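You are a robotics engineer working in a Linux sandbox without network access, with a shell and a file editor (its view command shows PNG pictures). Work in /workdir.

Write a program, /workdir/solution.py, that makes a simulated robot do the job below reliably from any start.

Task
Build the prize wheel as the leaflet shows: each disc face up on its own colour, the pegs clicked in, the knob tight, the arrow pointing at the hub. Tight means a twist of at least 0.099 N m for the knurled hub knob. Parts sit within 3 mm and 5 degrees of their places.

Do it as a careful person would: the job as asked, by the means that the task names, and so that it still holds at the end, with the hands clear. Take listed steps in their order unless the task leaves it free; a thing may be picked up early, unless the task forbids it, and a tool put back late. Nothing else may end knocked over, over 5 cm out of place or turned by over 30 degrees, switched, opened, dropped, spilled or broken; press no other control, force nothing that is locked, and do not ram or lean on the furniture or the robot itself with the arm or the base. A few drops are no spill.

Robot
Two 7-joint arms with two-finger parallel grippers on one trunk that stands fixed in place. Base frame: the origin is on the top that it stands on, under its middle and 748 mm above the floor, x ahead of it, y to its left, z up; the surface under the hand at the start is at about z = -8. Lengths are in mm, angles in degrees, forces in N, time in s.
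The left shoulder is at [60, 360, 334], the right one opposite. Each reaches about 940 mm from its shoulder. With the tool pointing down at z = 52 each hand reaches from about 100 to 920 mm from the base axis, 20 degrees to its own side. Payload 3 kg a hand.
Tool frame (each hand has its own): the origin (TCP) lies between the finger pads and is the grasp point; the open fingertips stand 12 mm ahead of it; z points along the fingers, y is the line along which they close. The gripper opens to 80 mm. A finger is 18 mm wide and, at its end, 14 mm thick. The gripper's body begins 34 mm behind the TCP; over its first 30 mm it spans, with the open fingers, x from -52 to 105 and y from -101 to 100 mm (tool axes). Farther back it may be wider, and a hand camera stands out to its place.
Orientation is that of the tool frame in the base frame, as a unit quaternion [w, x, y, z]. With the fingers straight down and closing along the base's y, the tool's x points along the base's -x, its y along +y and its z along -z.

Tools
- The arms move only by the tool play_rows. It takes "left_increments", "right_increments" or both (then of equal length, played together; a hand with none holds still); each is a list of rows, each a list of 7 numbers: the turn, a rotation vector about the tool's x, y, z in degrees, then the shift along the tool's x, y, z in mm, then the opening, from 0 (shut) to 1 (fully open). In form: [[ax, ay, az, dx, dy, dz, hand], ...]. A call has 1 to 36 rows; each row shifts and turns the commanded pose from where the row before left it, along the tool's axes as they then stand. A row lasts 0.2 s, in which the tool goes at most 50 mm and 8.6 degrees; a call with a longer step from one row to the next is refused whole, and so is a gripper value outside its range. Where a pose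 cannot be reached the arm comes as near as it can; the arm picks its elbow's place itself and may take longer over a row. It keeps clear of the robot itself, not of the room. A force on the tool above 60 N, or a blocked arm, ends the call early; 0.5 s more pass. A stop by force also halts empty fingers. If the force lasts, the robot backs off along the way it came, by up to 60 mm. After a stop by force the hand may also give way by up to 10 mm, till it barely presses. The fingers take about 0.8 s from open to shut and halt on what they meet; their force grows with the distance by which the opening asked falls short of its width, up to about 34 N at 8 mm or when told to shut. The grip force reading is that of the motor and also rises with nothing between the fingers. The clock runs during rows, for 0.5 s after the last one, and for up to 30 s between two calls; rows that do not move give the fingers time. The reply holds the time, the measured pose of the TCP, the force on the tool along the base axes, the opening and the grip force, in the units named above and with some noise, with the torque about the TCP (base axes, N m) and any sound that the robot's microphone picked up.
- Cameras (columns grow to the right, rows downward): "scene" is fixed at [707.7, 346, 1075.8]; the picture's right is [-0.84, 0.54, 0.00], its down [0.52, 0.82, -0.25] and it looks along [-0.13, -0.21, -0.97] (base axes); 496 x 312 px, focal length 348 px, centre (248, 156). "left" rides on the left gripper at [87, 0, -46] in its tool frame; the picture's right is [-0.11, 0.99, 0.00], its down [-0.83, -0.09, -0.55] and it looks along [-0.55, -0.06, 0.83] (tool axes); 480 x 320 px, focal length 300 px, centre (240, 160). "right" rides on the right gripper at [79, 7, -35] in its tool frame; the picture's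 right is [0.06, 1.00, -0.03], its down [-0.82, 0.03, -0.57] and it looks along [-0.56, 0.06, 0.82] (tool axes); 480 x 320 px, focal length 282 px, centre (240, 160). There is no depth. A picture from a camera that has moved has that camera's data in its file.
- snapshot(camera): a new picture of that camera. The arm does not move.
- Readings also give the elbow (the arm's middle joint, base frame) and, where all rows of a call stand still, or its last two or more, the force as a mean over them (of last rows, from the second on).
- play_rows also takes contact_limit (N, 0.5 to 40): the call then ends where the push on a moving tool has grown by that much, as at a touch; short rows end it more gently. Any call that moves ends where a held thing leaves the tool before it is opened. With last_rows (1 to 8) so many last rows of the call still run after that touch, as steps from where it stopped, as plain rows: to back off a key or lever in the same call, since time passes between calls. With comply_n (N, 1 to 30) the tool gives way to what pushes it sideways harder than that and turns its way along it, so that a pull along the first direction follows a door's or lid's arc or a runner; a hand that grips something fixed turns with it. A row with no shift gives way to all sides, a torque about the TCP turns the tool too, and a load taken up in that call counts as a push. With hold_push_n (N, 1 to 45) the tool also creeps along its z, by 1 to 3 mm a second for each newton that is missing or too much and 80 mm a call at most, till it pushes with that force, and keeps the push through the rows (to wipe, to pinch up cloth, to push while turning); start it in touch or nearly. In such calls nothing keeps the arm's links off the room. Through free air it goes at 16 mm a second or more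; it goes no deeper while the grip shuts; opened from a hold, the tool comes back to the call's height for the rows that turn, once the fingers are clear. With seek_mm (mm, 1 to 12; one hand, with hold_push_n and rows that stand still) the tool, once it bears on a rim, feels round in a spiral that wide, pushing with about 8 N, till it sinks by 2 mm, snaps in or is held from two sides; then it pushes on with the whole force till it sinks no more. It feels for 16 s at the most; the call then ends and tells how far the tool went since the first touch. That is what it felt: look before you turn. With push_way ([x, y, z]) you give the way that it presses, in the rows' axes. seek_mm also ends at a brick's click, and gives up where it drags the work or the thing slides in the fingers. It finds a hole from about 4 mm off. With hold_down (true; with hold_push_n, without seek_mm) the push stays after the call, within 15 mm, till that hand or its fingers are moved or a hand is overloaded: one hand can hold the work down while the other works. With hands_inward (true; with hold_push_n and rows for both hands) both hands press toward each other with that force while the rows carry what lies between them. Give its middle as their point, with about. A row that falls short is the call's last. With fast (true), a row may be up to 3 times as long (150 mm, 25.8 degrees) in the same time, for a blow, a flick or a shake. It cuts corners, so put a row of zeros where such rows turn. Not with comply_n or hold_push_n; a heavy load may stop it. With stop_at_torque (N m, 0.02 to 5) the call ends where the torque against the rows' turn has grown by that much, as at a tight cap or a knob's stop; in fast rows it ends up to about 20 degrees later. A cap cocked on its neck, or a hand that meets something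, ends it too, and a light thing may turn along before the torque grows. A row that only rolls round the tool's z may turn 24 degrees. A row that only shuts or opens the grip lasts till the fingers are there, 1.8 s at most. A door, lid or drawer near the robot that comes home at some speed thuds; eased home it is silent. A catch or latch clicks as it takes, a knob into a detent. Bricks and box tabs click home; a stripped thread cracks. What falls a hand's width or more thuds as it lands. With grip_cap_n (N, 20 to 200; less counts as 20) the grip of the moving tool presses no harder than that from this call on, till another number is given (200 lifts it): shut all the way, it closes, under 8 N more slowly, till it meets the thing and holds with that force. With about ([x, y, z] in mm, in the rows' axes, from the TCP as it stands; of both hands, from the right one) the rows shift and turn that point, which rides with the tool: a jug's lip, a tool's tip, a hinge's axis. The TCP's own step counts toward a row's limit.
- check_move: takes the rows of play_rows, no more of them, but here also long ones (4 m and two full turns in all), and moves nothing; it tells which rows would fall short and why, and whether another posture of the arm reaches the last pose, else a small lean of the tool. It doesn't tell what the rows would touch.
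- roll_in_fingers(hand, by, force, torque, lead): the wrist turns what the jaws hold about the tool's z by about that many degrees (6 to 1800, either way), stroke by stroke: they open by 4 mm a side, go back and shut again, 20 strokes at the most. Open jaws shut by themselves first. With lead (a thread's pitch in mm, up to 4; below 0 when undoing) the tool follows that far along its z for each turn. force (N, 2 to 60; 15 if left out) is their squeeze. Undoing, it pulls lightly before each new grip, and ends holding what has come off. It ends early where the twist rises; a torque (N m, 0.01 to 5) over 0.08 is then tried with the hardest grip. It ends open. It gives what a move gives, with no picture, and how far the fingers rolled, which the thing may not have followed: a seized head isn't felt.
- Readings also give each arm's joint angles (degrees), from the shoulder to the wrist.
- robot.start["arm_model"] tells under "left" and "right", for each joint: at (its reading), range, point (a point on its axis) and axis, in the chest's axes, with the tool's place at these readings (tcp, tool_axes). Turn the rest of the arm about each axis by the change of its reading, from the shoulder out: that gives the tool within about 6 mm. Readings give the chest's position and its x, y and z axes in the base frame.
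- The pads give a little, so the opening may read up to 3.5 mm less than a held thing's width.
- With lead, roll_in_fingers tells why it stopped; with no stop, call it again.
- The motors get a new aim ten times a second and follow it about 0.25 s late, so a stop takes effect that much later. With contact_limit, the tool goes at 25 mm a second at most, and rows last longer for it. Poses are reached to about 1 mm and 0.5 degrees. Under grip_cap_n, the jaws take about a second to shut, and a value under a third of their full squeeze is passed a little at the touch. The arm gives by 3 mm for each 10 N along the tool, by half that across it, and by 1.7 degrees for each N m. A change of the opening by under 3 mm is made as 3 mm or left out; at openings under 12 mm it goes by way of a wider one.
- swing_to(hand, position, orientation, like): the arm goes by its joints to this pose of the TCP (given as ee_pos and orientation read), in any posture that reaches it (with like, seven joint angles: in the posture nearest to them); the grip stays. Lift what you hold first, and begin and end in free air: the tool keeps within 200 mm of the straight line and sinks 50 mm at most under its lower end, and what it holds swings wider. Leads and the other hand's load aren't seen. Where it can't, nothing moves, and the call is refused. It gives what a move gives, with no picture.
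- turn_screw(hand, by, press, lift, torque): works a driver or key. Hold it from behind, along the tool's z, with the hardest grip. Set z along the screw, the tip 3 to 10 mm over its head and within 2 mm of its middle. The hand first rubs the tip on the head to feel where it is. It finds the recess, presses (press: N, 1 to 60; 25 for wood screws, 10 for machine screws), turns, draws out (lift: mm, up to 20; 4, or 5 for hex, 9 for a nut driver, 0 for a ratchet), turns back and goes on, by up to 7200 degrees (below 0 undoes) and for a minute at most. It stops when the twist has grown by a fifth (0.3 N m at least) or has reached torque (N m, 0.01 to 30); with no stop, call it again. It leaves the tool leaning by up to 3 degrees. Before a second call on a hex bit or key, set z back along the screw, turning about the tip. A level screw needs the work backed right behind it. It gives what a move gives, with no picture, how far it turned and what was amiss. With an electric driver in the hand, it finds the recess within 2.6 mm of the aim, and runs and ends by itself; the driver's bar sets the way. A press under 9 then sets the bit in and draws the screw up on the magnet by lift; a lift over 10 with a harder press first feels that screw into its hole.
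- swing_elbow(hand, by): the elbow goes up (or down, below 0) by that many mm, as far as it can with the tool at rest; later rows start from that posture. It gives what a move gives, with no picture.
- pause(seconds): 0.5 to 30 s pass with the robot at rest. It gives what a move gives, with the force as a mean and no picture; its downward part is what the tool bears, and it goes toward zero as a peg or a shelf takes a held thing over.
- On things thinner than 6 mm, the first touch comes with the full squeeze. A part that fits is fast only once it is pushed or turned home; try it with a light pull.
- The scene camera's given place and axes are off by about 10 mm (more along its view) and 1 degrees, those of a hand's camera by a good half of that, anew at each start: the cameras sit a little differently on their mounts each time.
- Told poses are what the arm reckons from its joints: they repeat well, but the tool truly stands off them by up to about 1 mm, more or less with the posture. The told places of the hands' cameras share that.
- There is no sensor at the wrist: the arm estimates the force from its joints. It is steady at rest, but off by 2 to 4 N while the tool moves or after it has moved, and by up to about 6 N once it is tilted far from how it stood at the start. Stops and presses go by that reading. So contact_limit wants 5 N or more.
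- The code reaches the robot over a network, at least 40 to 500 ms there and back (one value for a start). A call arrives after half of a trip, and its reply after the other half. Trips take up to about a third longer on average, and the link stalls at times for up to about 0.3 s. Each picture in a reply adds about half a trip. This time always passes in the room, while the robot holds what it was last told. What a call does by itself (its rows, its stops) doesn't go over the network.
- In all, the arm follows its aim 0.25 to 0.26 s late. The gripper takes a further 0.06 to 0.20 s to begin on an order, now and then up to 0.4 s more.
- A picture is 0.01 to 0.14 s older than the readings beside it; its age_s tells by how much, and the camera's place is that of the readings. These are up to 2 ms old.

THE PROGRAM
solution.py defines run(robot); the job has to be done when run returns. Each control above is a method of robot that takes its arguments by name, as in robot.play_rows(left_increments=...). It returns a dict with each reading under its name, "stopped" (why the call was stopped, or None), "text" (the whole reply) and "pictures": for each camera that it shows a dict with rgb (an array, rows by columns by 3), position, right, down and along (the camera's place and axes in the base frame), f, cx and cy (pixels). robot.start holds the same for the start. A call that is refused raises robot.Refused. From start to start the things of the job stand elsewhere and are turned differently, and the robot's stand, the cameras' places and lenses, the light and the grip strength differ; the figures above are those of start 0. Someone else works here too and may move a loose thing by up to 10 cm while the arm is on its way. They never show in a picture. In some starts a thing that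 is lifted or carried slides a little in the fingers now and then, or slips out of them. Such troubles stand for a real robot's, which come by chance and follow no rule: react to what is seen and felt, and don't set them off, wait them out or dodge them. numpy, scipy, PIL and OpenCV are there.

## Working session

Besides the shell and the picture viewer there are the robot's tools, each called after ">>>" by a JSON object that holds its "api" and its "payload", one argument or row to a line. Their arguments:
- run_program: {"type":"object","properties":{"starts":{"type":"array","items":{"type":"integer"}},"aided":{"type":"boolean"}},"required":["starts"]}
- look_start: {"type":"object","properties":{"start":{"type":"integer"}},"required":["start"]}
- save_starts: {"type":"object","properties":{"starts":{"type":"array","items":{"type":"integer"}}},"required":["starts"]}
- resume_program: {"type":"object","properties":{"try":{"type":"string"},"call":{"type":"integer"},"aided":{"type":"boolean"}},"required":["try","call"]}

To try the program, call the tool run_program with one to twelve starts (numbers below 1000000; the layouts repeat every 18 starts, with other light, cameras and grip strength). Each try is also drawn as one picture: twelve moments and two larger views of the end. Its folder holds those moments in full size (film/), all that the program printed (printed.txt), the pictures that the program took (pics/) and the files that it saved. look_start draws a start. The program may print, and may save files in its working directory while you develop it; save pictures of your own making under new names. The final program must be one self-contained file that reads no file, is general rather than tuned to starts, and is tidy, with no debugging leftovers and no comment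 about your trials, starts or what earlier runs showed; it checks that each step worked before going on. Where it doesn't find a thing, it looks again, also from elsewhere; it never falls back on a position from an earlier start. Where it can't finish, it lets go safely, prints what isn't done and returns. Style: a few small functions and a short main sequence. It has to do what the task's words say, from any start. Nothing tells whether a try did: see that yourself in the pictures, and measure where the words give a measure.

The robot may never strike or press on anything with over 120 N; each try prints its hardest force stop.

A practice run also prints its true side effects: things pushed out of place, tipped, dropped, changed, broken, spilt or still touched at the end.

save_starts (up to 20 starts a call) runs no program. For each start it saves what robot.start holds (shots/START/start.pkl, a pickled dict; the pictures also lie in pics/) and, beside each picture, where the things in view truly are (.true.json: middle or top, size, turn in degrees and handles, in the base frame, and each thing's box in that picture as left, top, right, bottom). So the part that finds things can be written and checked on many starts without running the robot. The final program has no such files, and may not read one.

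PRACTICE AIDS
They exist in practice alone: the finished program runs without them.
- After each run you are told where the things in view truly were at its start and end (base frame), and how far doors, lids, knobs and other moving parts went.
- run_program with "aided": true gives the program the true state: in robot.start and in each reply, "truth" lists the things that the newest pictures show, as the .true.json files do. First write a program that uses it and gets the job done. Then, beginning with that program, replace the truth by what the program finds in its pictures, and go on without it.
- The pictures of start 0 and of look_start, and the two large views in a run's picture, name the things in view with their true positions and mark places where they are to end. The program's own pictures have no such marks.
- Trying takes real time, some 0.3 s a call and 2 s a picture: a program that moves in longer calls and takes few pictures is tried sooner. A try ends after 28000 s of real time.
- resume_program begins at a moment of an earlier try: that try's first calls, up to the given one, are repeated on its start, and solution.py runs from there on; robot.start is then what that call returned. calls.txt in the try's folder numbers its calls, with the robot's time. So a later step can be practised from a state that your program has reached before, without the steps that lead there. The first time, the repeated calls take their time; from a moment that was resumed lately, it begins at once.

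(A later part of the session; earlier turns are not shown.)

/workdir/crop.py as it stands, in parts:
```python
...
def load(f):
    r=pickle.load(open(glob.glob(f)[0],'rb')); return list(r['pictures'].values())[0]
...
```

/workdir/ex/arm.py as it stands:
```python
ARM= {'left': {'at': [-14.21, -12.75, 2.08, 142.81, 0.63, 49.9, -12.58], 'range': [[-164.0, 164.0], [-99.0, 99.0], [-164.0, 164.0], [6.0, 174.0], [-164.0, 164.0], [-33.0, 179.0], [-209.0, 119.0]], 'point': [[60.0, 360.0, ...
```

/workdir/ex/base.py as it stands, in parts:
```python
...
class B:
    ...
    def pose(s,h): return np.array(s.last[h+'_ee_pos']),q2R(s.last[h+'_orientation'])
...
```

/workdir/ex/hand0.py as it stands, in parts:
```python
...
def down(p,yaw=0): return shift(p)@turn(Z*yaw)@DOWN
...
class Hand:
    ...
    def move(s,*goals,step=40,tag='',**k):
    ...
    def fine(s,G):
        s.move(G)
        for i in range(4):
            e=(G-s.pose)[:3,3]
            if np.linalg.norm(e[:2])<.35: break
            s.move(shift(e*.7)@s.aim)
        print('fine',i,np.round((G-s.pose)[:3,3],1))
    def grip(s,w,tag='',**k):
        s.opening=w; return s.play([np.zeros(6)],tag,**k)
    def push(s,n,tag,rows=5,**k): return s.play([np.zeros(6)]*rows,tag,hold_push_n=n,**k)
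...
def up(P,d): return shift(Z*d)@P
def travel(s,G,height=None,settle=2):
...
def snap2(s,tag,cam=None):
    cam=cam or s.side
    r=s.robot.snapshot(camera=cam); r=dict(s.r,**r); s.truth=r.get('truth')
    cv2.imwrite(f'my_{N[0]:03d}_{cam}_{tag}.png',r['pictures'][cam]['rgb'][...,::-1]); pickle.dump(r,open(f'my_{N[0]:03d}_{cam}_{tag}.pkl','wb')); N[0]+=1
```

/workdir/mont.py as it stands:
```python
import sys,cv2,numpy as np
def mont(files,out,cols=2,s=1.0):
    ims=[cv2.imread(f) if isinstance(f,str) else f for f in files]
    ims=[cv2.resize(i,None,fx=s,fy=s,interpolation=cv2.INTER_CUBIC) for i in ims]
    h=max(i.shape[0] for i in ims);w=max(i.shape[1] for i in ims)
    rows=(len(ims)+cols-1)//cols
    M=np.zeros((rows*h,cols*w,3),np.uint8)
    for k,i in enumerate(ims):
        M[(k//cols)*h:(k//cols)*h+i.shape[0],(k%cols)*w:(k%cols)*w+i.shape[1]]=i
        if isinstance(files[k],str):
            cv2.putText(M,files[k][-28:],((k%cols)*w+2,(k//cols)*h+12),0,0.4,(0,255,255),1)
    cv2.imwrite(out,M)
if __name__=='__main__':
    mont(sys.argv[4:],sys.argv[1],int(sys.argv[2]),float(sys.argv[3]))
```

View /workdir/v/a.png

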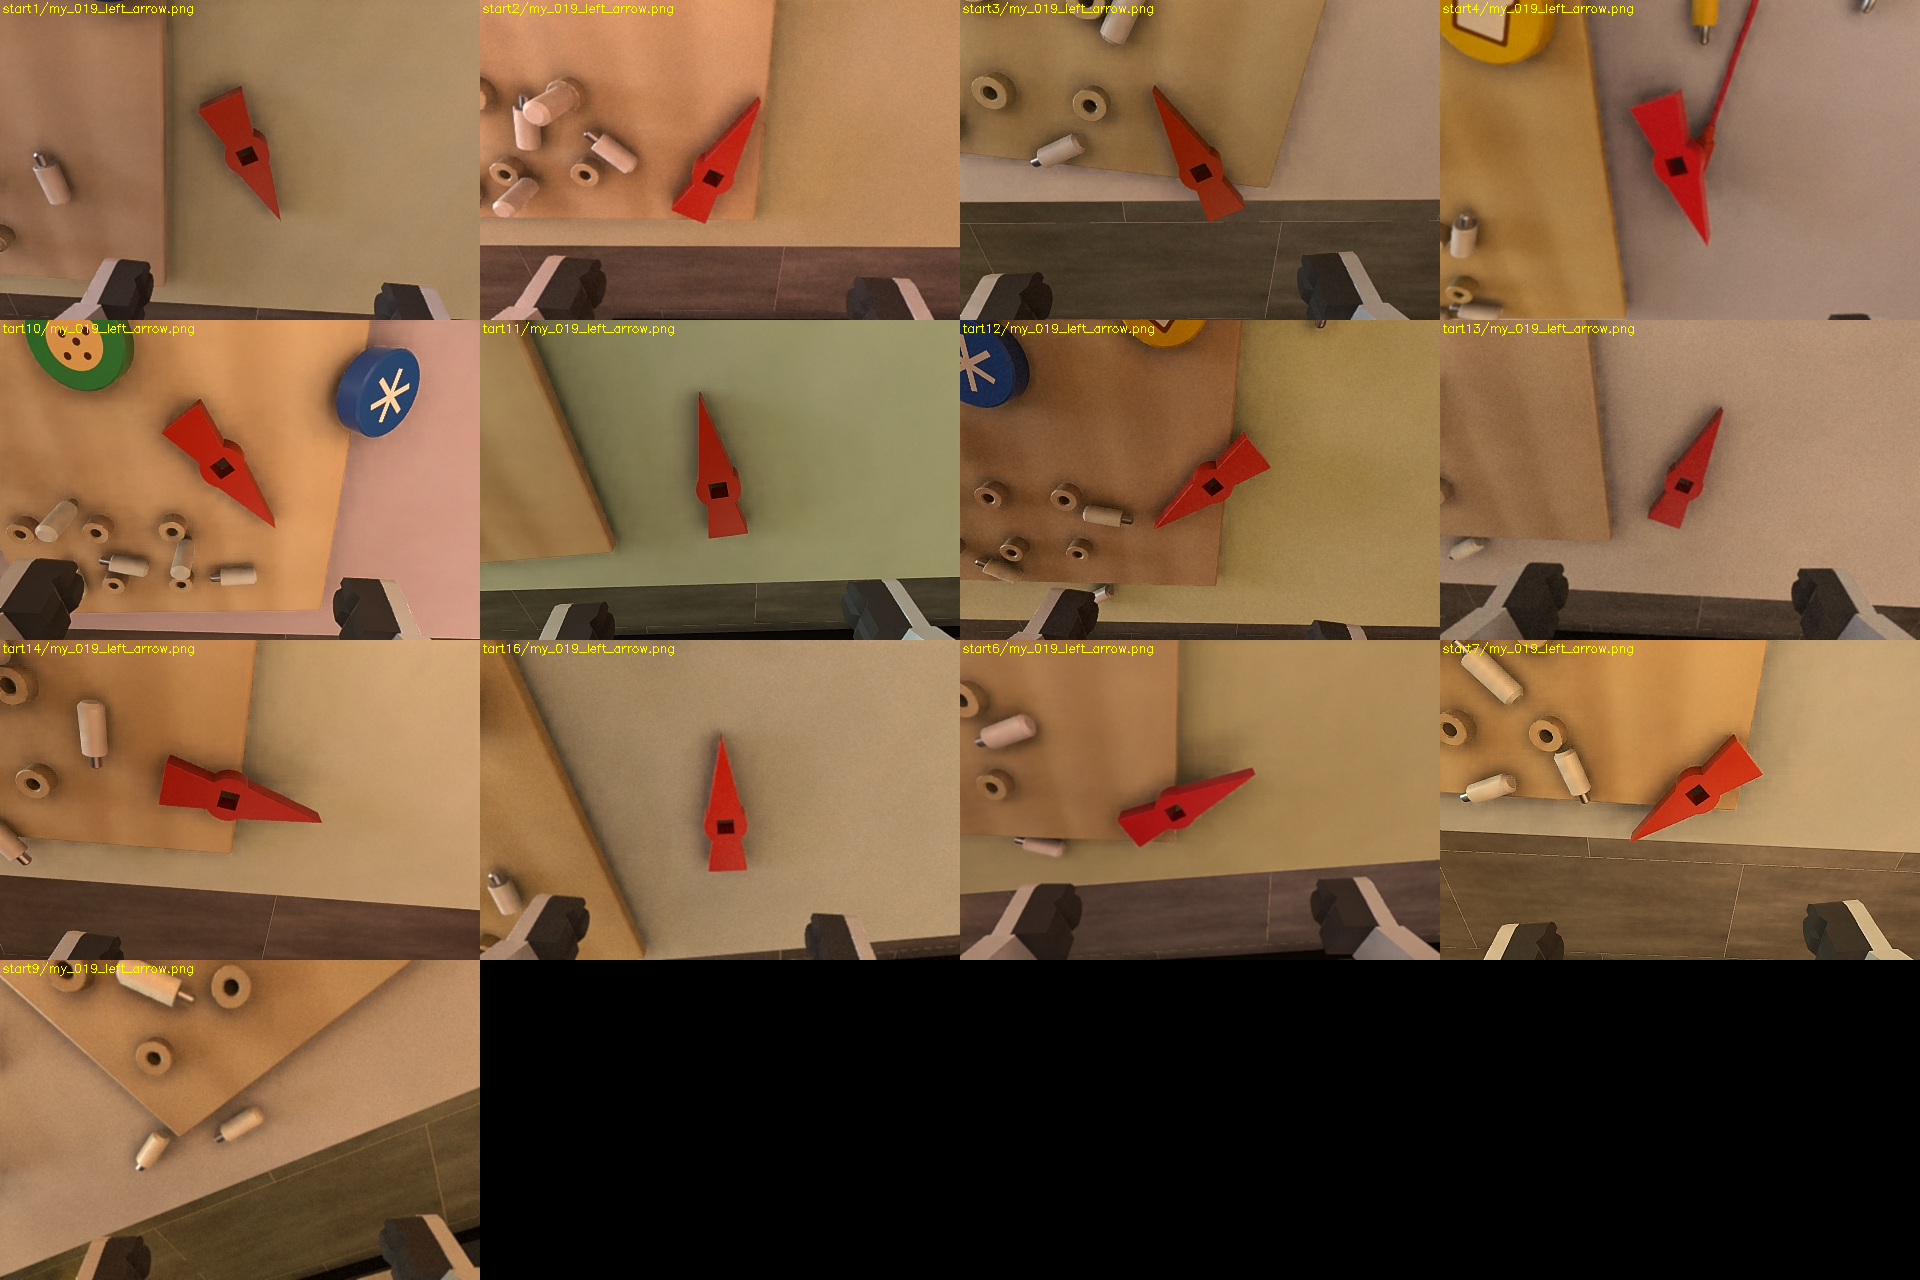

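```bash
cd /workdir && cat > ex/e8.py <<'E'
def run(robot):
    robot.start=dict(robot.pause(seconds=.5),arm_model=ARM)
    R=Hand(robot,'right'); L=Hand(robot,'left')
    def pick(H,G,w,tag):
        H.opening=w; H.travel(up(G,45),150,0); H.fine(up(G,4)); H.move(G,contact_limit=8); H.grip(0,tag+' grip')
    def tr(H,n): print([(t['name'],t['centre'],t['tilt'],t['foot_top_z']) for t in H.truth if n in t['name']])
    pick(R,down([631,-354,56],31),40,'post')
    R.move(down([631,-354,80],31),step=6,tag='lift')
    S=np.array([400.3,103.4])
    G=down([*S,62.5],51)
    R.travel(up(G,30),190); R.fine(up(G,16)); snap2(R,'post'); tr(R,'post')
    R.move(up(G,-4),contact_limit=6,tag='desc'); snap2(R,'post'); tr(R,'post')
    R.move(up(G,16),tag='up')
    for off,yaw in (([1.2,0],0),([0,-1.5],3)):
        G2=down([*(S+off),62.5],51+yaw)
        R.fine(up(G2,16)); R.move(up(G2,-4),contact_limit=6,tag='desc')
        R.push(10,'seek',seek_mm=3); snap2(R,'post'); tr(R,'post'); tr(R,'stand')
        if yaw==0: R.move(up(R.pose,22),step=5,tag='up')
    R.grip(40,'open'); S=R.pose[:2,3]; R.travel(up(G,90)); snap2(R,'post'); tr(R,'post')
    R.travel(down([500,-300,250],0))
    pick(L,down([587.6,521.9,6.2],-81.7),45,'arrow')
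    G=down([*S,72+14],-39)
    L.travel(up(G,40),150); L.fine(up(G,19)); snap2(L,'arrow'); tr(L,'arrow')
    L.move(up(G,-4),contact_limit=6,tag='desc'); snap2(L,'arrow')
    L.push(10,'seek',seek_mm=3); snap2(L,'arrow');tr(L,'arrow')
    L.grip(45,'open'); L.travel(up(G,70)); snap2(L,'arrow');tr(L,'arrow');tr(L,'post')
E
cat src/a_geom.py src/b_kin.py ex/arm.py ex/hand0.py ex/e8.py > solution.py
```

```text
(no output)
```

>>> {"api": "resume_program", "payload": {
  "try": "008_start0",
  "call": 35,
  "aided": true
}}

```text
start 0: the program ran to its end; ended at 148 s after 51 calls; force stops 0; side effects: none; picture: runs/012_start0/film.png
truly, at the start (base frame, mm): prize wheel stand middle [511.0, 15.0, 30.0], turned 95.0 degrees; nylon bearing middle [642.0, -191.0, 11.0], turned 160.0 degrees; six-colour prize wheel middle [468.0, -267.0, 23.0], turned -127.0 degrees; red prize disc middle [514.0, 431.0, 12.0], turned 16.0 degrees; green prize disc middle [480.0, 348.0, 12.0], turned 98.0 degrees; orange prize disc middle [368.0, 284.0, 12.0], turned 136.0 degrees; blue prize disc middle [426.0, 438.0, 12.0], turned 64.0 degrees; purple prize disc middle [430.0, 264.0, 12.0], turned -127.0 degrees; pointer post middle [631.0, -354.0, 42.0], turned -149.0 degrees; arrow pointer middle [589.0, 513.0, -2.0], turned 98.0 degrees; rim peg middle [586.0, 158.0, -2.0], turned -55.0 degrees; rim peg middle [571.0, 255.0, 22.0], turned 24.0 degrees; rim peg middle [592.0, 339.0, 22.0], turned 128.0 degrees; rim peg middle [695.0, 117.0, -2.0], turned -157.0 degrees; rim peg middle [657.0, 218.0, 10.0], turned 156.0 degrees; rim peg middle [656.0, 270.0, 10.0], turned 85.0 degrees
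truly, at the end (base frame, mm): prize wheel stand middle [509.0, 13.0, 30.0], turned 95.0 degrees; six-colour prize wheel middle [510.0, 13.0, 42.0], turned -127.0 degrees; red prize disc middle [514.0, 431.0, 12.0], turned 16.0 degrees; yellow prize disc middle [407.0, 376.0, 12.0], turned 110.0 degrees; green prize disc middle [480.0, 348.0, 12.0], turned 98.0 degrees; orange prize disc middle [368.0, 284.0, 12.0], turned 136.0 degrees; blue prize disc middle [426.0, 438.0, 12.0], turned 64.0 degrees; purple prize disc middle [430.0, 264.0, 12.0], turned -127.0 degrees; pointer post middle [401.0, 103.0, 49.0], turned -130.0 degrees; arrow pointer middle [408.0, 96.0, 79.0], turned 141.0 degrees; rim peg middle [584.0, 161.0, -2.0], turned -56.0 degrees; rim peg middle [695.0, 117.0, -2.0], turned -157.0 degrees; rim peg middle [657.0, 218.0, 10.0], turned 156.0 degrees; rim peg middle [656.0, 270.0, 10.0], turned 85.0 degrees; knurled hub knob middle [643.0, -296.0, 13.0], turned -163.0 degrees; prize wheel leaflet middle [201.0, -6.0, 125.0], turned 98.0 degrees
.1, 1.4, 1.9] M [-0.2, 0.14, 0.11] w 16.2 34.3 {'stopped': 'hand): the force on the tool changed by as much as was a'}
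seek play_rows 85.5 [401.6, 103.2, 62.9] F [1.6, 0.8, 0.2] M [-0.04, 0.22, 0.17] w 16.2 34.0 {'stopped': 'hand): it sank and bears again, or is held from two side', 'the right tool went since the first touch': '[-0.2, -0.6, -9.4]'}
[('pointer post', [401.0, 102.0, 49.0], 0, [12.0, 87.0])]
[('prize wheel stand', [509.0, 13.0, 30.0], 0, [-8.0, 68.0])]
up play_rows 87.7 [401.3, 103.0, 85.1] F [1.2, 1.1, 0.0] M [-0.16, 0.13, 0.04] w 16.2 34.3 
fine 0 [-0.1  0.3  0.2]
desc play_rows 90.3 [401.2, 103.0, 72.8] F [2.0, 2.4, 1.7] M [-0.1, 0.02, 0.16] w 16.2 33.2 {'stopped': 'hand): the force on the tool changed by as much as was a'}
seek play_rows 98.0 [401.7, 100.4, 72.6] F [1.6, 2.6, 1.1] M [-0.07, 0.13, 0.03] w 16.2 34.0 {'stopped': 'hand): it sank and bears again, or is held from two side', 'the right tool went since the first touch': '[0.3, -2.6, 0.1]'}
[('pointer post', [401.0, 100.0, 59.0], 3, [21.0, 97.0])]
[('prize wheel stand', [509.0, 13.0, 30.0], 0, [-8.0, 68.0])]
open play_rows 99.8 [401.7, 100.5, 72.3] F [1.6, 2.1, -0.1] M [-0.1, 0.12, 0.04] w 40.2 0.1 
travel right 101.4 4 err 0.4 0.3 [37, 20, 17, 122, -9, 39, 9] [52, 19, 1, 122, -1, 39, 3]
[('pointer post', [401.0, 103.0, 49.0], 0, [12.0, 87.0])]
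travel right 104.7 10 err 0.5 0.3 [12, -11, -4, 145, -1, 46, 8] [9, -11, -1, 144, 0, 47, 8]
travel left 107.3 8 err 1.2 0.2 [-17, 29, 0, 126, 0, 25, -98] [-19, 29, 2, 126, -2, 25, -97]
fine 3 [ 0.   0.5 -0.1]
arrow grip play_rows 114.9 [588.5, 521.2, 6.0] F [0.0, 0.8, 3.1] M [-0.01, 0.11, 0.0] w 25.1 33.6 
travel left 118.5 14 err 0.9 0.3 [12, 4, 25, 151, -4, 25, 1] [36, 4, 1, 151, 0, 25, -2]
fine 3 [0.5 0.1 0.1]
[('arrow pointer', [407.0, 95.0, 97.0], 0, [91.0, 104.0])]
desc play_rows 126.0 [402.3, 100.3, 86.2] F [-0.8, 0.3, 3.6] M [0.18, -0.03, -0.07] w 25.1 34.0 {'stopped': 'and): the force on the tool changed by as much as was as'}
seek play_rows 143.7 [400.7, 99.6, 86.3] F [3.4, 0.7, 8.1] M [0.02, 0.32, 0.0] w 25.1 33.7 {'the left tool went since the first touch': '[-1.9, -0.9, 0.2]'}
[('arrow pointer', [407.0, 94.0, 79.0], 1, [72.0, 85.0])]
open play_rows 145.8 [400.7, 99.8, 86.4] F [1.7, 0.0, 1.3] M [-0.05, 0.44, -0.06] w 45.1 0.0 
travel left 147.4 4 err 3.1 0.7 [13, -1, 25, 151, 2, 30, -2] [34, -1, 3, 151, 0, 31, -2]
[('arrow pointer', [408.0, 96.0, 79.0], 0, [72.0, 85.0])]
[('pointer post', [401.0, 103.0, 49.0], 0, [12.0, 87.0])]
```

```bash
cd /workdir && head -16 runs/012_start0/printed.txt | cut -c1-140; python3 mont.py v/a.png 4 1 runs/012_start0/my_00[0134578]*.png
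```

```text
travel right 62.2 8 err 2.1 0.2 [3, 24, -3, 123, 2, 33, -32] [-1, 25, 1, 123, -1, 33, -30]
fine 0 [-0.1 -0.3 -0.2]
post grip play_rows 65.8 [631.4, -354.0, 56.0] F [3.0, 2.1, 0.8] M [-0.3, 0.28, 0.21] w 16.2 34.5 
lift play_rows 67.4 [631.4, -354.1, 80.1] F [2.7, 2.9, -1.0] M [-0.25, 0.3, 0.12] w 16.2 33.7 
travel right 71.3 15 err 0.4 0.2 [39, 27, 15, 122, -12, 32, 11] [56, 26, -2, 122, 2, 32, 2]
fine 2 [-0.2  0.2  0.4]
[('pointer post', [400.0, 103.0, 64.0], 0, [27.0, 102.0])]
desc play_rows 76.6 [401.3, 103.6, 63.1] F [0.8, -0.4, 0.3] M [0.01, 0.15, 0.11] w 16.2 33.8 {'stopped': 'hand): the force on the tool chang
[('pointer post', [401.0, 103.0, 49.0], 0, [12.0, 87.0])]
up play_rows 78.1 [399.4, 103.5, 78.2] F [1.6, -0.4, -2.0] M [0.07, 0.26, 0.07] w 16.2 33.4 
fine 2 [-0.3  0.1  0.1]
desc play_rows 82.5 [402.2, 103.5, 72.6] F [1.1, 1.4, 1.9] M [-0.2, 0.14, 0.11] w 16.2 34.3 {'stopped': 'hand): the force on the tool change
seek play_rows 85.5 [401.6, 103.2, 62.9] F [1.6, 0.8, 0.2] M [-0.04, 0.22, 0.17] w 16.2 34.0 {'stopped': 'hand): it sank and bears again, or
[('pointer post', [401.0, 102.0, 49.0], 0, [12.0, 87.0])]
[('prize wheel stand', [509.0, 13.0, 30.0], 0, [-8.0, 68.0])]
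up play_rows 87.7 [401.3, 103.0, 85.1] F [1.2, 1.1, 0.0] M [-0.16, 0.13, 0.04] w 16.2 34.3 
```

View /workdir/v/a.png

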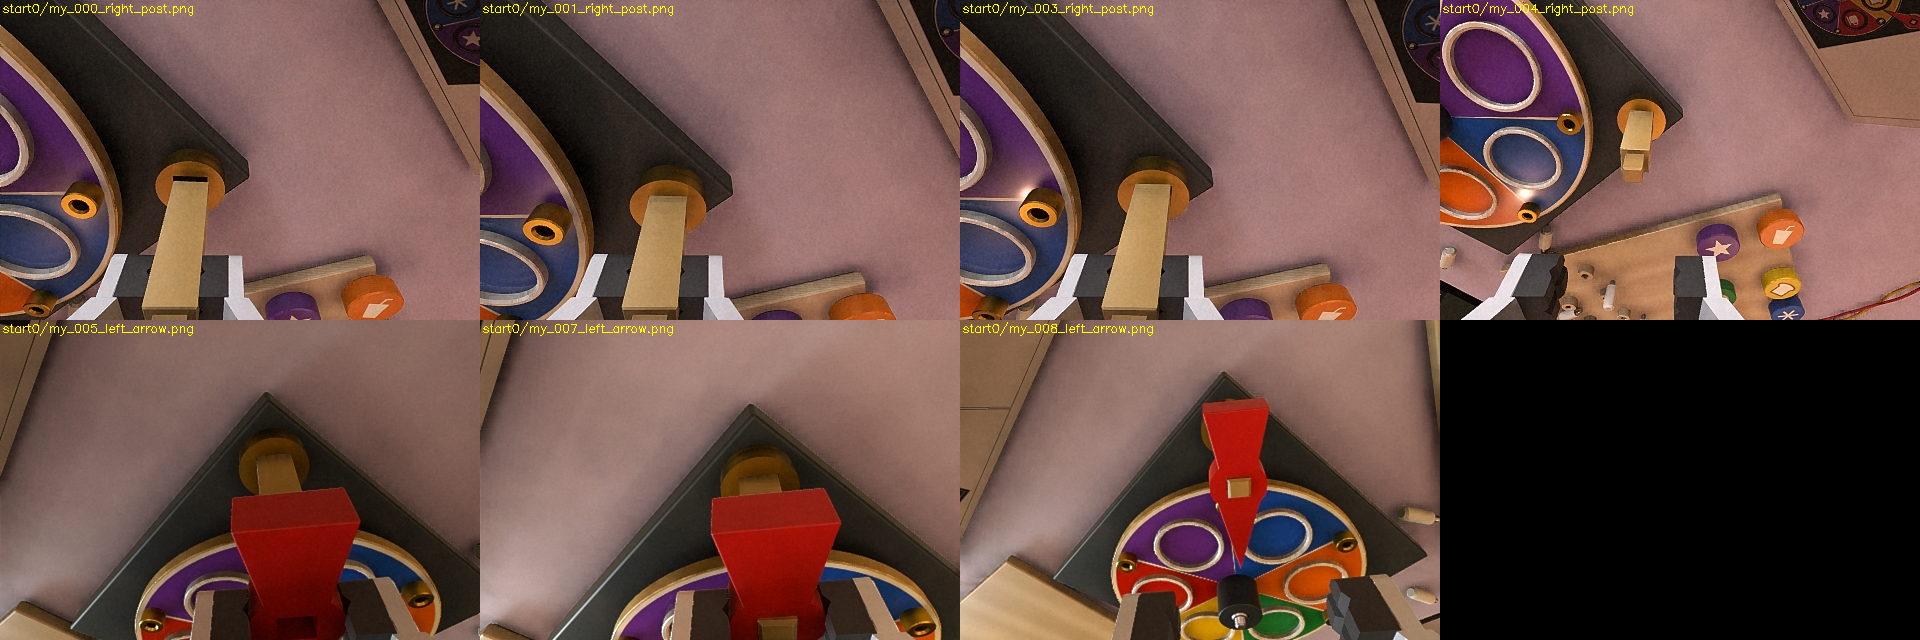

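```bash
cd /workdir
python3 mont.py v/a.png 4 1 runs/009_start{1,2,3,4}/my_001*.png runs/010_start{6,7,9,10,11,12,13,14}/my_001*.png; cat ex/e6.py | cut -c1-220; python3 - <<'E'
import pickle,glob
for d in sorted(glob.glob('runs/0[01][09]_start*'))[:4]:
    T=pickle.load(open(d+'/things.pkl','rb')); print(d,type(T),len(T))
print(list(T.items())[0] if isinstance(T,dict) else T[0])
E
```

```text
def run(robot):
    R=Hand(robot,'right'); L=Hand(robot,'left'); R.mount=mount(R); L.mount=mount(L)
    things={}
    def note(tr):
        for t in tr: things[(t['name'],tuple(np.round(np.array(t['centre'])/8)))]=t
    def get(n): return [np.array(t['centre']) for t in things.values() if n in t['name']]
    note(robot.start['truth'])
    look(R,[540,0,0],380,'stand'); note(R.truth)
    look(R,[540,-230,0],400,'over'); note(R.truth)
    W=get('six-colour')[0]
    look(R,W,230,'cal',-60,30); look(R,W,190,'cal',0,20)
    look(R,[630,-290,20],240,'small',0,10); note(R.truth)
    look(R,get('pointer post')[0],170,'post',30,35); note(R.truth)
    look(R,W,210,'cal',70,15); look(R,W,220,'cal',140,45)
    R.travel(down([350,-520,300],-30))
    look(L,W,260,'cal',-90,25); look(L,W,230,'cal',-150,35); look(L,W,190,'cal',-70,20); look(L,W,230,'cal',-10,35)
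    look(L,[500,350,0],430,'over'); note(L.truth)
    look(L,[620,230,0],260,'pegs',0,5); note(L.truth)
    look(L,[620,390,0],260,'pegs',0,5); note(L.truth)
    look(L,[430,370,0],320,'discs',0,0); note(L.truth)
    for p in get('rim peg')[:5:2]: look(L,p,170,'peg',-30,30); note(L.truth)
    look(L,get('arrow')[0],170,'arrow',0,30)
    pickle.dump(list(things.values()),open('things.pkl','wb'))
runs/009_start1 <class 'list'> 17
runs/009_start2 <class 'list'> 18
runs/009_start3 <class 'list'> 17
runs/009_start4 <class 'list'> 20
{'name': 'prize wheel stand', 'centre': [498.0, 37.0, 33.0], 'size': [249.0, 249.0, 78.0], 'yaw': 79.0, 'tilt': 0, 'foot_top_z': [-6.0, 72.0]}
```

View /workdir/v/a.png

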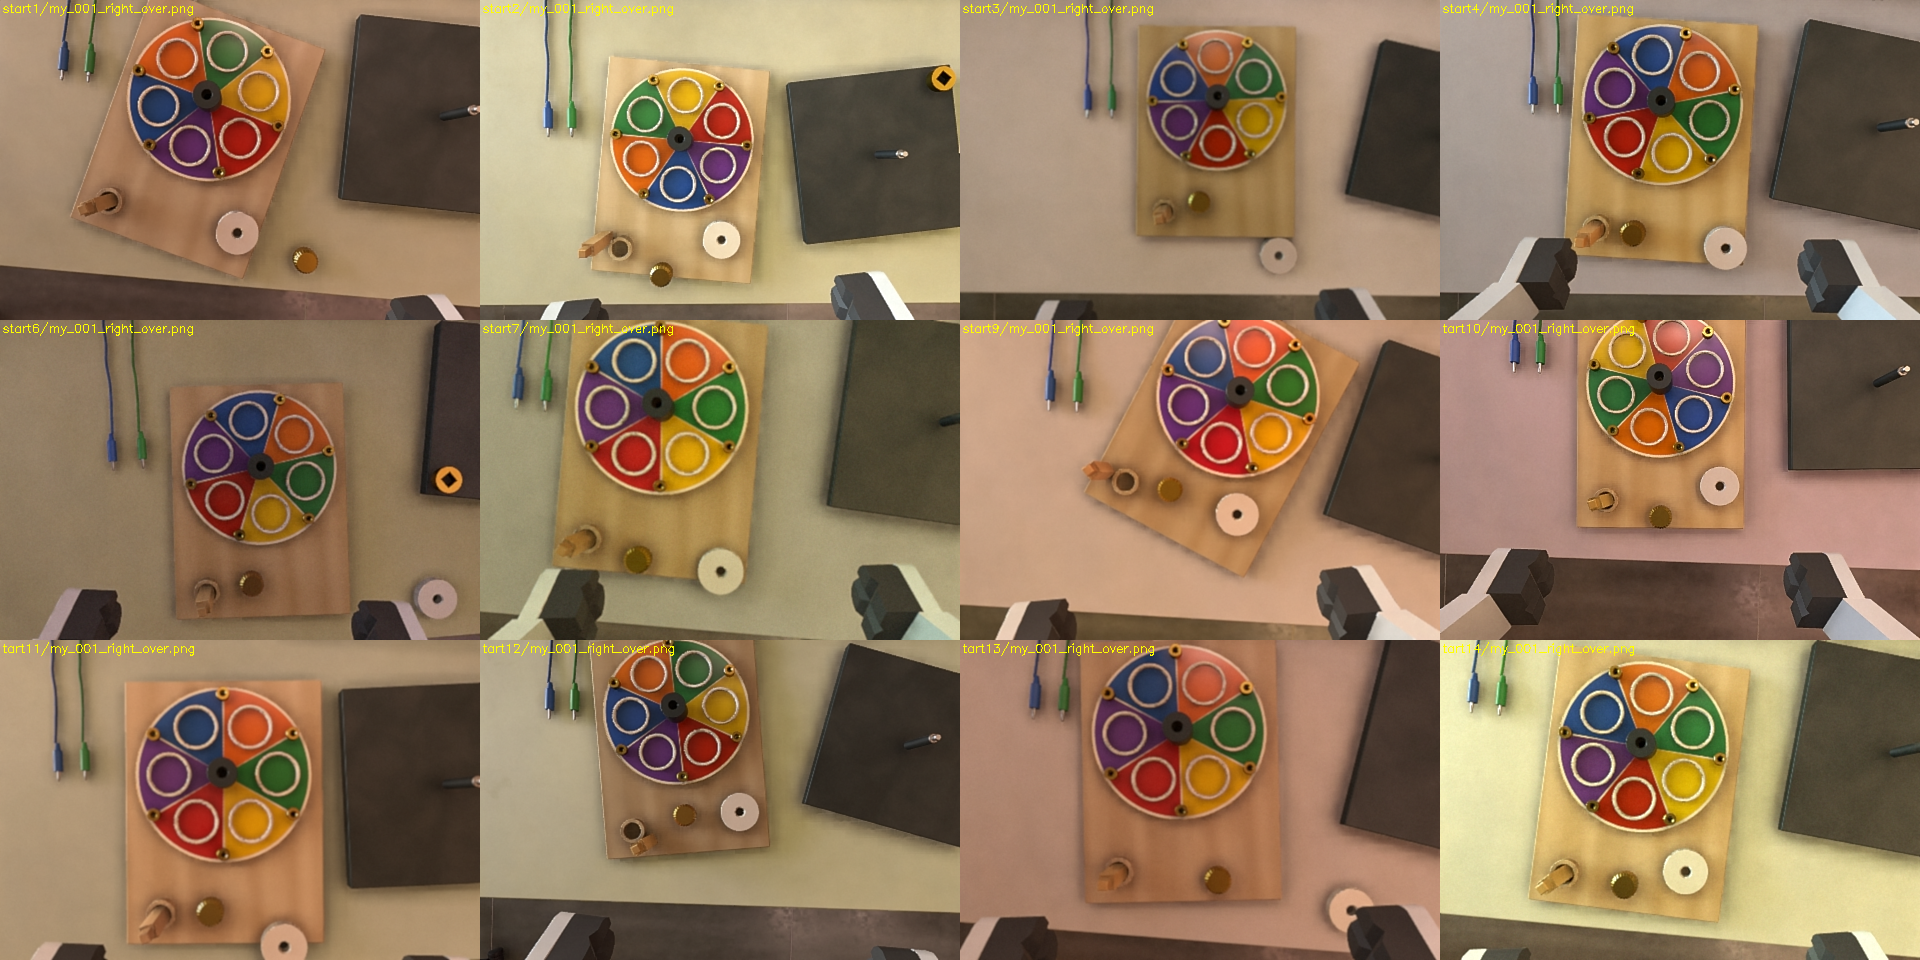

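```bash
cd /workdir && python3 mont.py v/a.png 4 1 runs/009_start{1,3}/my_00[45]*.png runs/010_start{6,7,11,13}/my_00[45]*.png; python3 - <<'E'
import pickle,glob,numpy as np
for d in sorted(glob.glob('runs/0[01][09]_start*')):
    T=pickle.load(open(d+'/things.pkl','rb')); s=[t for t in T if 'stand' in t['name']][0]['size'][0]/240
    print(d[9:],round(s,3),[(n,(np.array([t for t in T if n in t['name']][0]['size'])/s).round(1).tolist()[::2]) for n in('six','bear','knob','post','disc','peg','arrow') if any(n in t['name'] for t in T)], sum('peg' in t['name'] for t in T))
E
```

```text
start1 1.0 [('six', [210.0, 36.0]), ('bear', [54.0, 12.0]), ('post', [16.0, 74.0]), ('disc', [44.0, 15.0]), ('peg', [12.0, 34.0]), ('arrow', [91.0, 12.0])] 6
start2 0.988 [('six', [209.6, 35.4]), ('bear', [53.7, 12.2]), ('knob', [32.4, 17.2]), ('post', [16.2, 73.9]), ('disc', [43.5, 15.2]), ('peg', [12.2, 34.4]), ('arrow', [91.1, 12.2])] 6
start3 0.942 [('six', [209.2, 36.1]), ('bear', [54.2, 11.7]), ('post', [15.9, 74.3]), ('disc', [43.5, 14.9]), ('peg', [11.7, 34.0]), ('arrow', [91.3, 11.7])] 6
start4 1.038 [('six', [210.1, 35.7]), ('bear', [54.0, 11.6]), ('knob', [31.8, 17.3]), ('post', [16.4, 74.2]), ('disc', [44.3, 15.4]), ('peg', [11.6, 33.7]), ('arrow', [90.6, 11.6])] 6
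start10 0.946 [('six', [209.3, 35.9]), ('bear', [53.9, 11.6]), ('post', [15.9, 74.0]), ('disc', [44.4, 14.8]), ('peg', [11.6, 33.8]), ('arrow', [90.9, 11.6])] 6
start11 1.046 [('six', [210.4, 36.3]), ('bear', [53.5, 12.4]), ('post', [16.3, 73.6]), ('disc', [44.0, 15.3]), ('peg', [12.4, 34.4]), ('arrow', [90.8, 12.4])] 5
start12 0.942 [('six', [210.3, 36.1]), ('bear', [54.2, 11.7]), ('post', [15.9, 74.3]), ('disc', [43.5, 14.9]), ('peg', [11.7, 34.0]), ('arrow', [91.3, 11.7])] 5
start13 0.975 [('six', [209.2, 35.9]), ('bear', [54.4, 12.3]), ('knob', [31.8, 17.4]), ('post', [16.4, 73.8]), ('disc', [44.1, 15.4]), ('peg', [12.3, 33.8]), ('arrow', [91.3, 12.3])] 6
start14 0.988 [('six', [210.6, 36.5]), ('bear', [53.7, 12.2]), ('knob', [32.4, 17.2]), ('post', [16.2, 73.9]), ('disc', [43.5, 15.2]), ('peg', [12.2, 34.4]), ('arrow', [91.1, 12.2])] 6Traceback (most recent call last):
  File "<stdin>", line 3, in <module>
FileNotFoundError: [Errno 2] No such file or directory: 'runs/010_start15/things.pkl'
```

View /workdir/v/a.png

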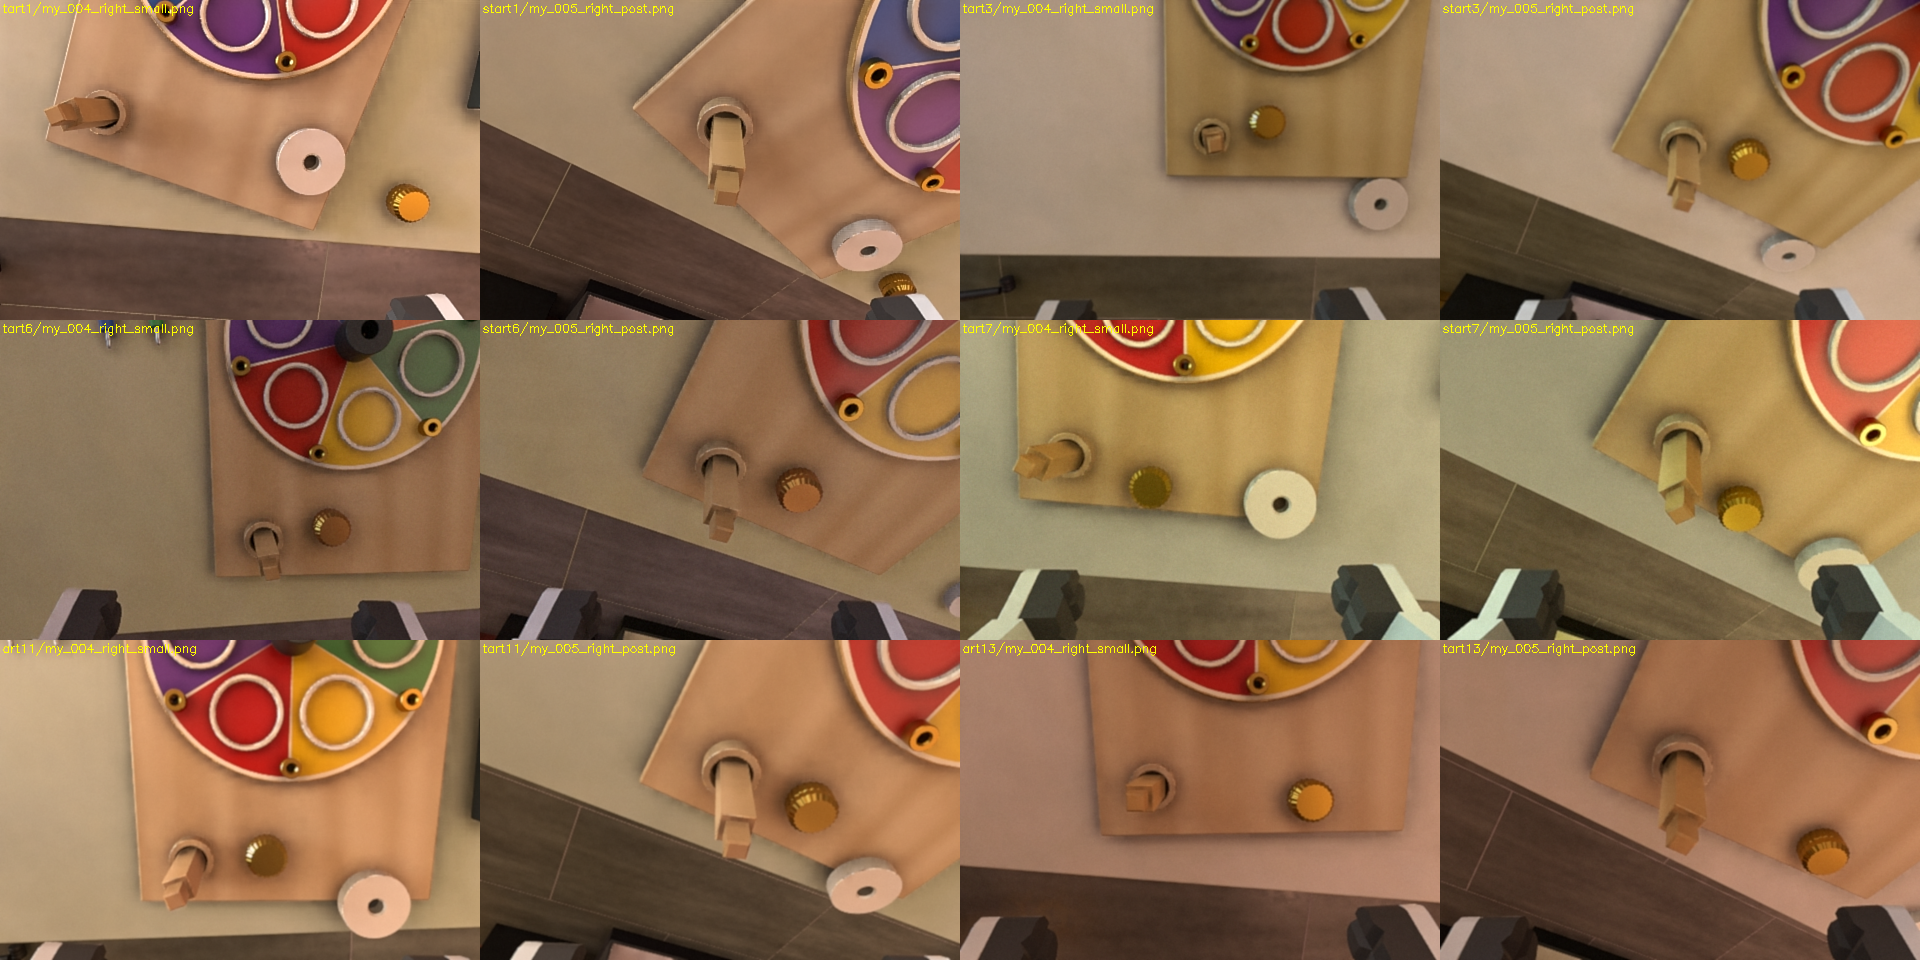

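```bash
cd /workdir && sed -n 1,40p m3.py | cut -c1-260; grep -n "def wheel" -A8 m1.py | cut -c1-260; nproc; free -g | head -2
```

```text
from meas import *
vs=[V(f'runs/008_start0/my_{i:03d}*.pkl') for i in range(11,16)]
def wheel(x):
    S=[Prism(Circle(x['ro'],polar(x['rc'],60*k)),0,x['h'],Circle(x['ri'],polar(x['rc'],60*k))) for k in range(6)]
    S+=[Prism(Circle(17),0,45)]
    return shift(x['x'],x['y'],x['z'])@turn([x['a'],x['b'],0])@turn(Z*x['yaw']),S,range(6)
x=dict(x=509,y=14,z=31.5,yaw=-127,a=0,b=0,ro=26.2,ri=22.9,rc=65.1,h=4.2)
x,fix=fit(vs,wheel,x,[],white,[0,0,0,0,0,0,0,0],[0,1,2],widths=(14,12,10,8,5,3,2))
x,fix=fit(vs,wheel,x,['x','y','z','yaw','a','b'],white,fix,[0,1,2,3,4,5],widths=(4,3,2,1.5))
pickle.dump(fix,open('fix0l.pkl','wb'))
def sock(x): return shift(x['x'],x['y'],x['z'])@turn(Z*x['yaw']),[Prism(Circle(x['r']),-12,0,square(x['hole']))],[0]
fit([vs[0],vs[2],vs[3]],sock,dict(x=400,y=104,z=23,yaw=50,r=17,hole=16.6),['x','y','z','yaw','r','hole'],colour,fix,widths=(5,3,2,1.5),crease=True,feet=False)
A=lambda i:V(f'runs/004_start0/my_{i:03d}*.pkl'); D=[]
def peg(x): return shift(x['x'],x['y'],x['z'])@turn(Z*x['yaw'])@turn(Y*90),[Prism(Circle(x['r']),x['a'],x['b'],count=24),Prism(Circle(x['pr']),-17.3,x['a'],count=16),Prism(Circle(x['tr']),x['b'],x['c'],count=16)],[0,1,2]
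for t in vs[0].r['truth']+pickle.load(open('runs/009_start1/things.pkl','rb'))+pickle.load(open('runs/010_start6/things.pkl','rb')):
    if not any(k in t['name'] for k in('disc','peg','plug')): print({k:v for k,v in t.items() if k!='box'}.values())
fit([A(9),A(10),A(8)],peg,dict(x=657,y=218,z=10.5,yaw=66,r=6,a=-8,b=15.5,c=17.3,tr=4.5,pr=3),['x','y','yaw','r','a','b','pr'],colour,fix,widths=(5,4,3,2,1.5),draw=D); D.pop()
def hold(x): return shift(x['x'],x['y'],4.4),[Prism(Circle(x['r']),0,x['h'],Circle(x['ri']))],[0]
v=A(9); d=v.cam(fix)
for u in((190,128),(333,152),(466,173),(190,243),(311,260),(424,275)):
    ray=d[:3,:3]@np.r_[(np.array(u)/1.35-v.c)/v.f,1]; c=d[:3,3]+ray*(12-d[2,3])/ray[2]
    fit([A(9),A(10),A(11),A(8)],hold,dict(x=c[0],y=c[1],r=8,h=8,ri=3.7),['x','y','r','h','ri'],colour,fix,widths=(3,2,1.5),crease=True,draw=D if u[0]==333 else None)
D=D[:4]
def arrow(x):
    a=np.linspace(x['a0'],x['a1'],6)
    half=np.vstack([[x['tip'],0.3],polar(x['r'],a),[-x['tail'],x['w']]])
    return shift(x['x'],x['y'],4.2)@turn(Z*x['yaw']),[Prism(Polygon(np.vstack([half,half[::-1]*[1,-1]])),-12.2,0,square(x['hole']),count=100)],[0]
v=A(12); d=v.cam(fix)
def bp(u):
    ray=d[:3,:3]@np.r_[((np.array(u)-[670,432])/1.35-v.c)/v.f,1]; return d[:3,3]+ray*(4.2-d[2,3])/ray[2]
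c=bp((1049,633)); tip=bp((864,674)); yaw=bearing_of(tip-c); T=inverse(shift(c)@turn(Z*yaw))
print([moved(T,bp(u)).round(1)[:2] for u in((864,674),(1186,556),(1186,642),(1012,612),(1083,597),(1020,667),(1092,650))])
fit([A(12),A(14)],arrow,dict(x=c[0],y=c[1],yaw=yaw,tip=56,tail=36,w=13,r=12,a0=50,a1=140,hole=10.5),['x','y','yaw','tip','tail','w','r','a0','a1','hole'],colour,fix,widths=(5,3,2,1.5),crease=True,draw=D)
mont(D,'v/a.png',3,.7)
3:def wheel(x):
4-    S=[Prism(Circle(x['ro'],polar(x['rc'],60*k)),0,x['h'],Circle(x['ri'],polar(x['rc'],60*k))) for k in range(6)]
5-    S+=[Prism(Circle(x['hr']),0,x['hh'],Circle(x['hi']))]+[Prism(Circle(x['sr'],polar(x['sc'],30+60*k)),0,x['sh'],Circle(x['si'],polar(x['sc'],30+60*k)),count=20) for k in range(6)]
6-    S+=[Prism(Circle(x['R']),-x['t'],0,count=120)]
7-    return shift(x['x'],x['y'],x['z'])@turn([x['a'],x['b'],0])@turn(Z*x['yaw']),S,x['use']
8-x=dict(x=468.2,y=-267.3,z=13,yaw=-126.6,a=0,b=0,ro=26.3,ri=23.2,rc=63,h=4,hr=15,hh=28,hi=6,sr=8,sc=97,sh=9,si=4,R=106.5,t=8,use=range(6))
9-x,fix=fit(vs,wheel,x,[],white,[-5,-3,-3,0,0,0,0,0],[0,1,2],widths=(12,10,8,5,3,2))
10-x,fix=fit(vs,wheel,x,['x','y','z','yaw','ro','ri','rc','h'],white,fix,[0,1,2,3,4,5],widths=(4,3,2,1.5))
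11-fit(vs,wheel,x,['x','y','z','yaw','ro','ri','rc','h','a','b'],white,fix,[0,1,2,3,4,5,6,7],widths=(2,1.5,1.5))
2
               total        used        free      shared  buff/cache   available
Mem:               3           0           3           0           0           3
```

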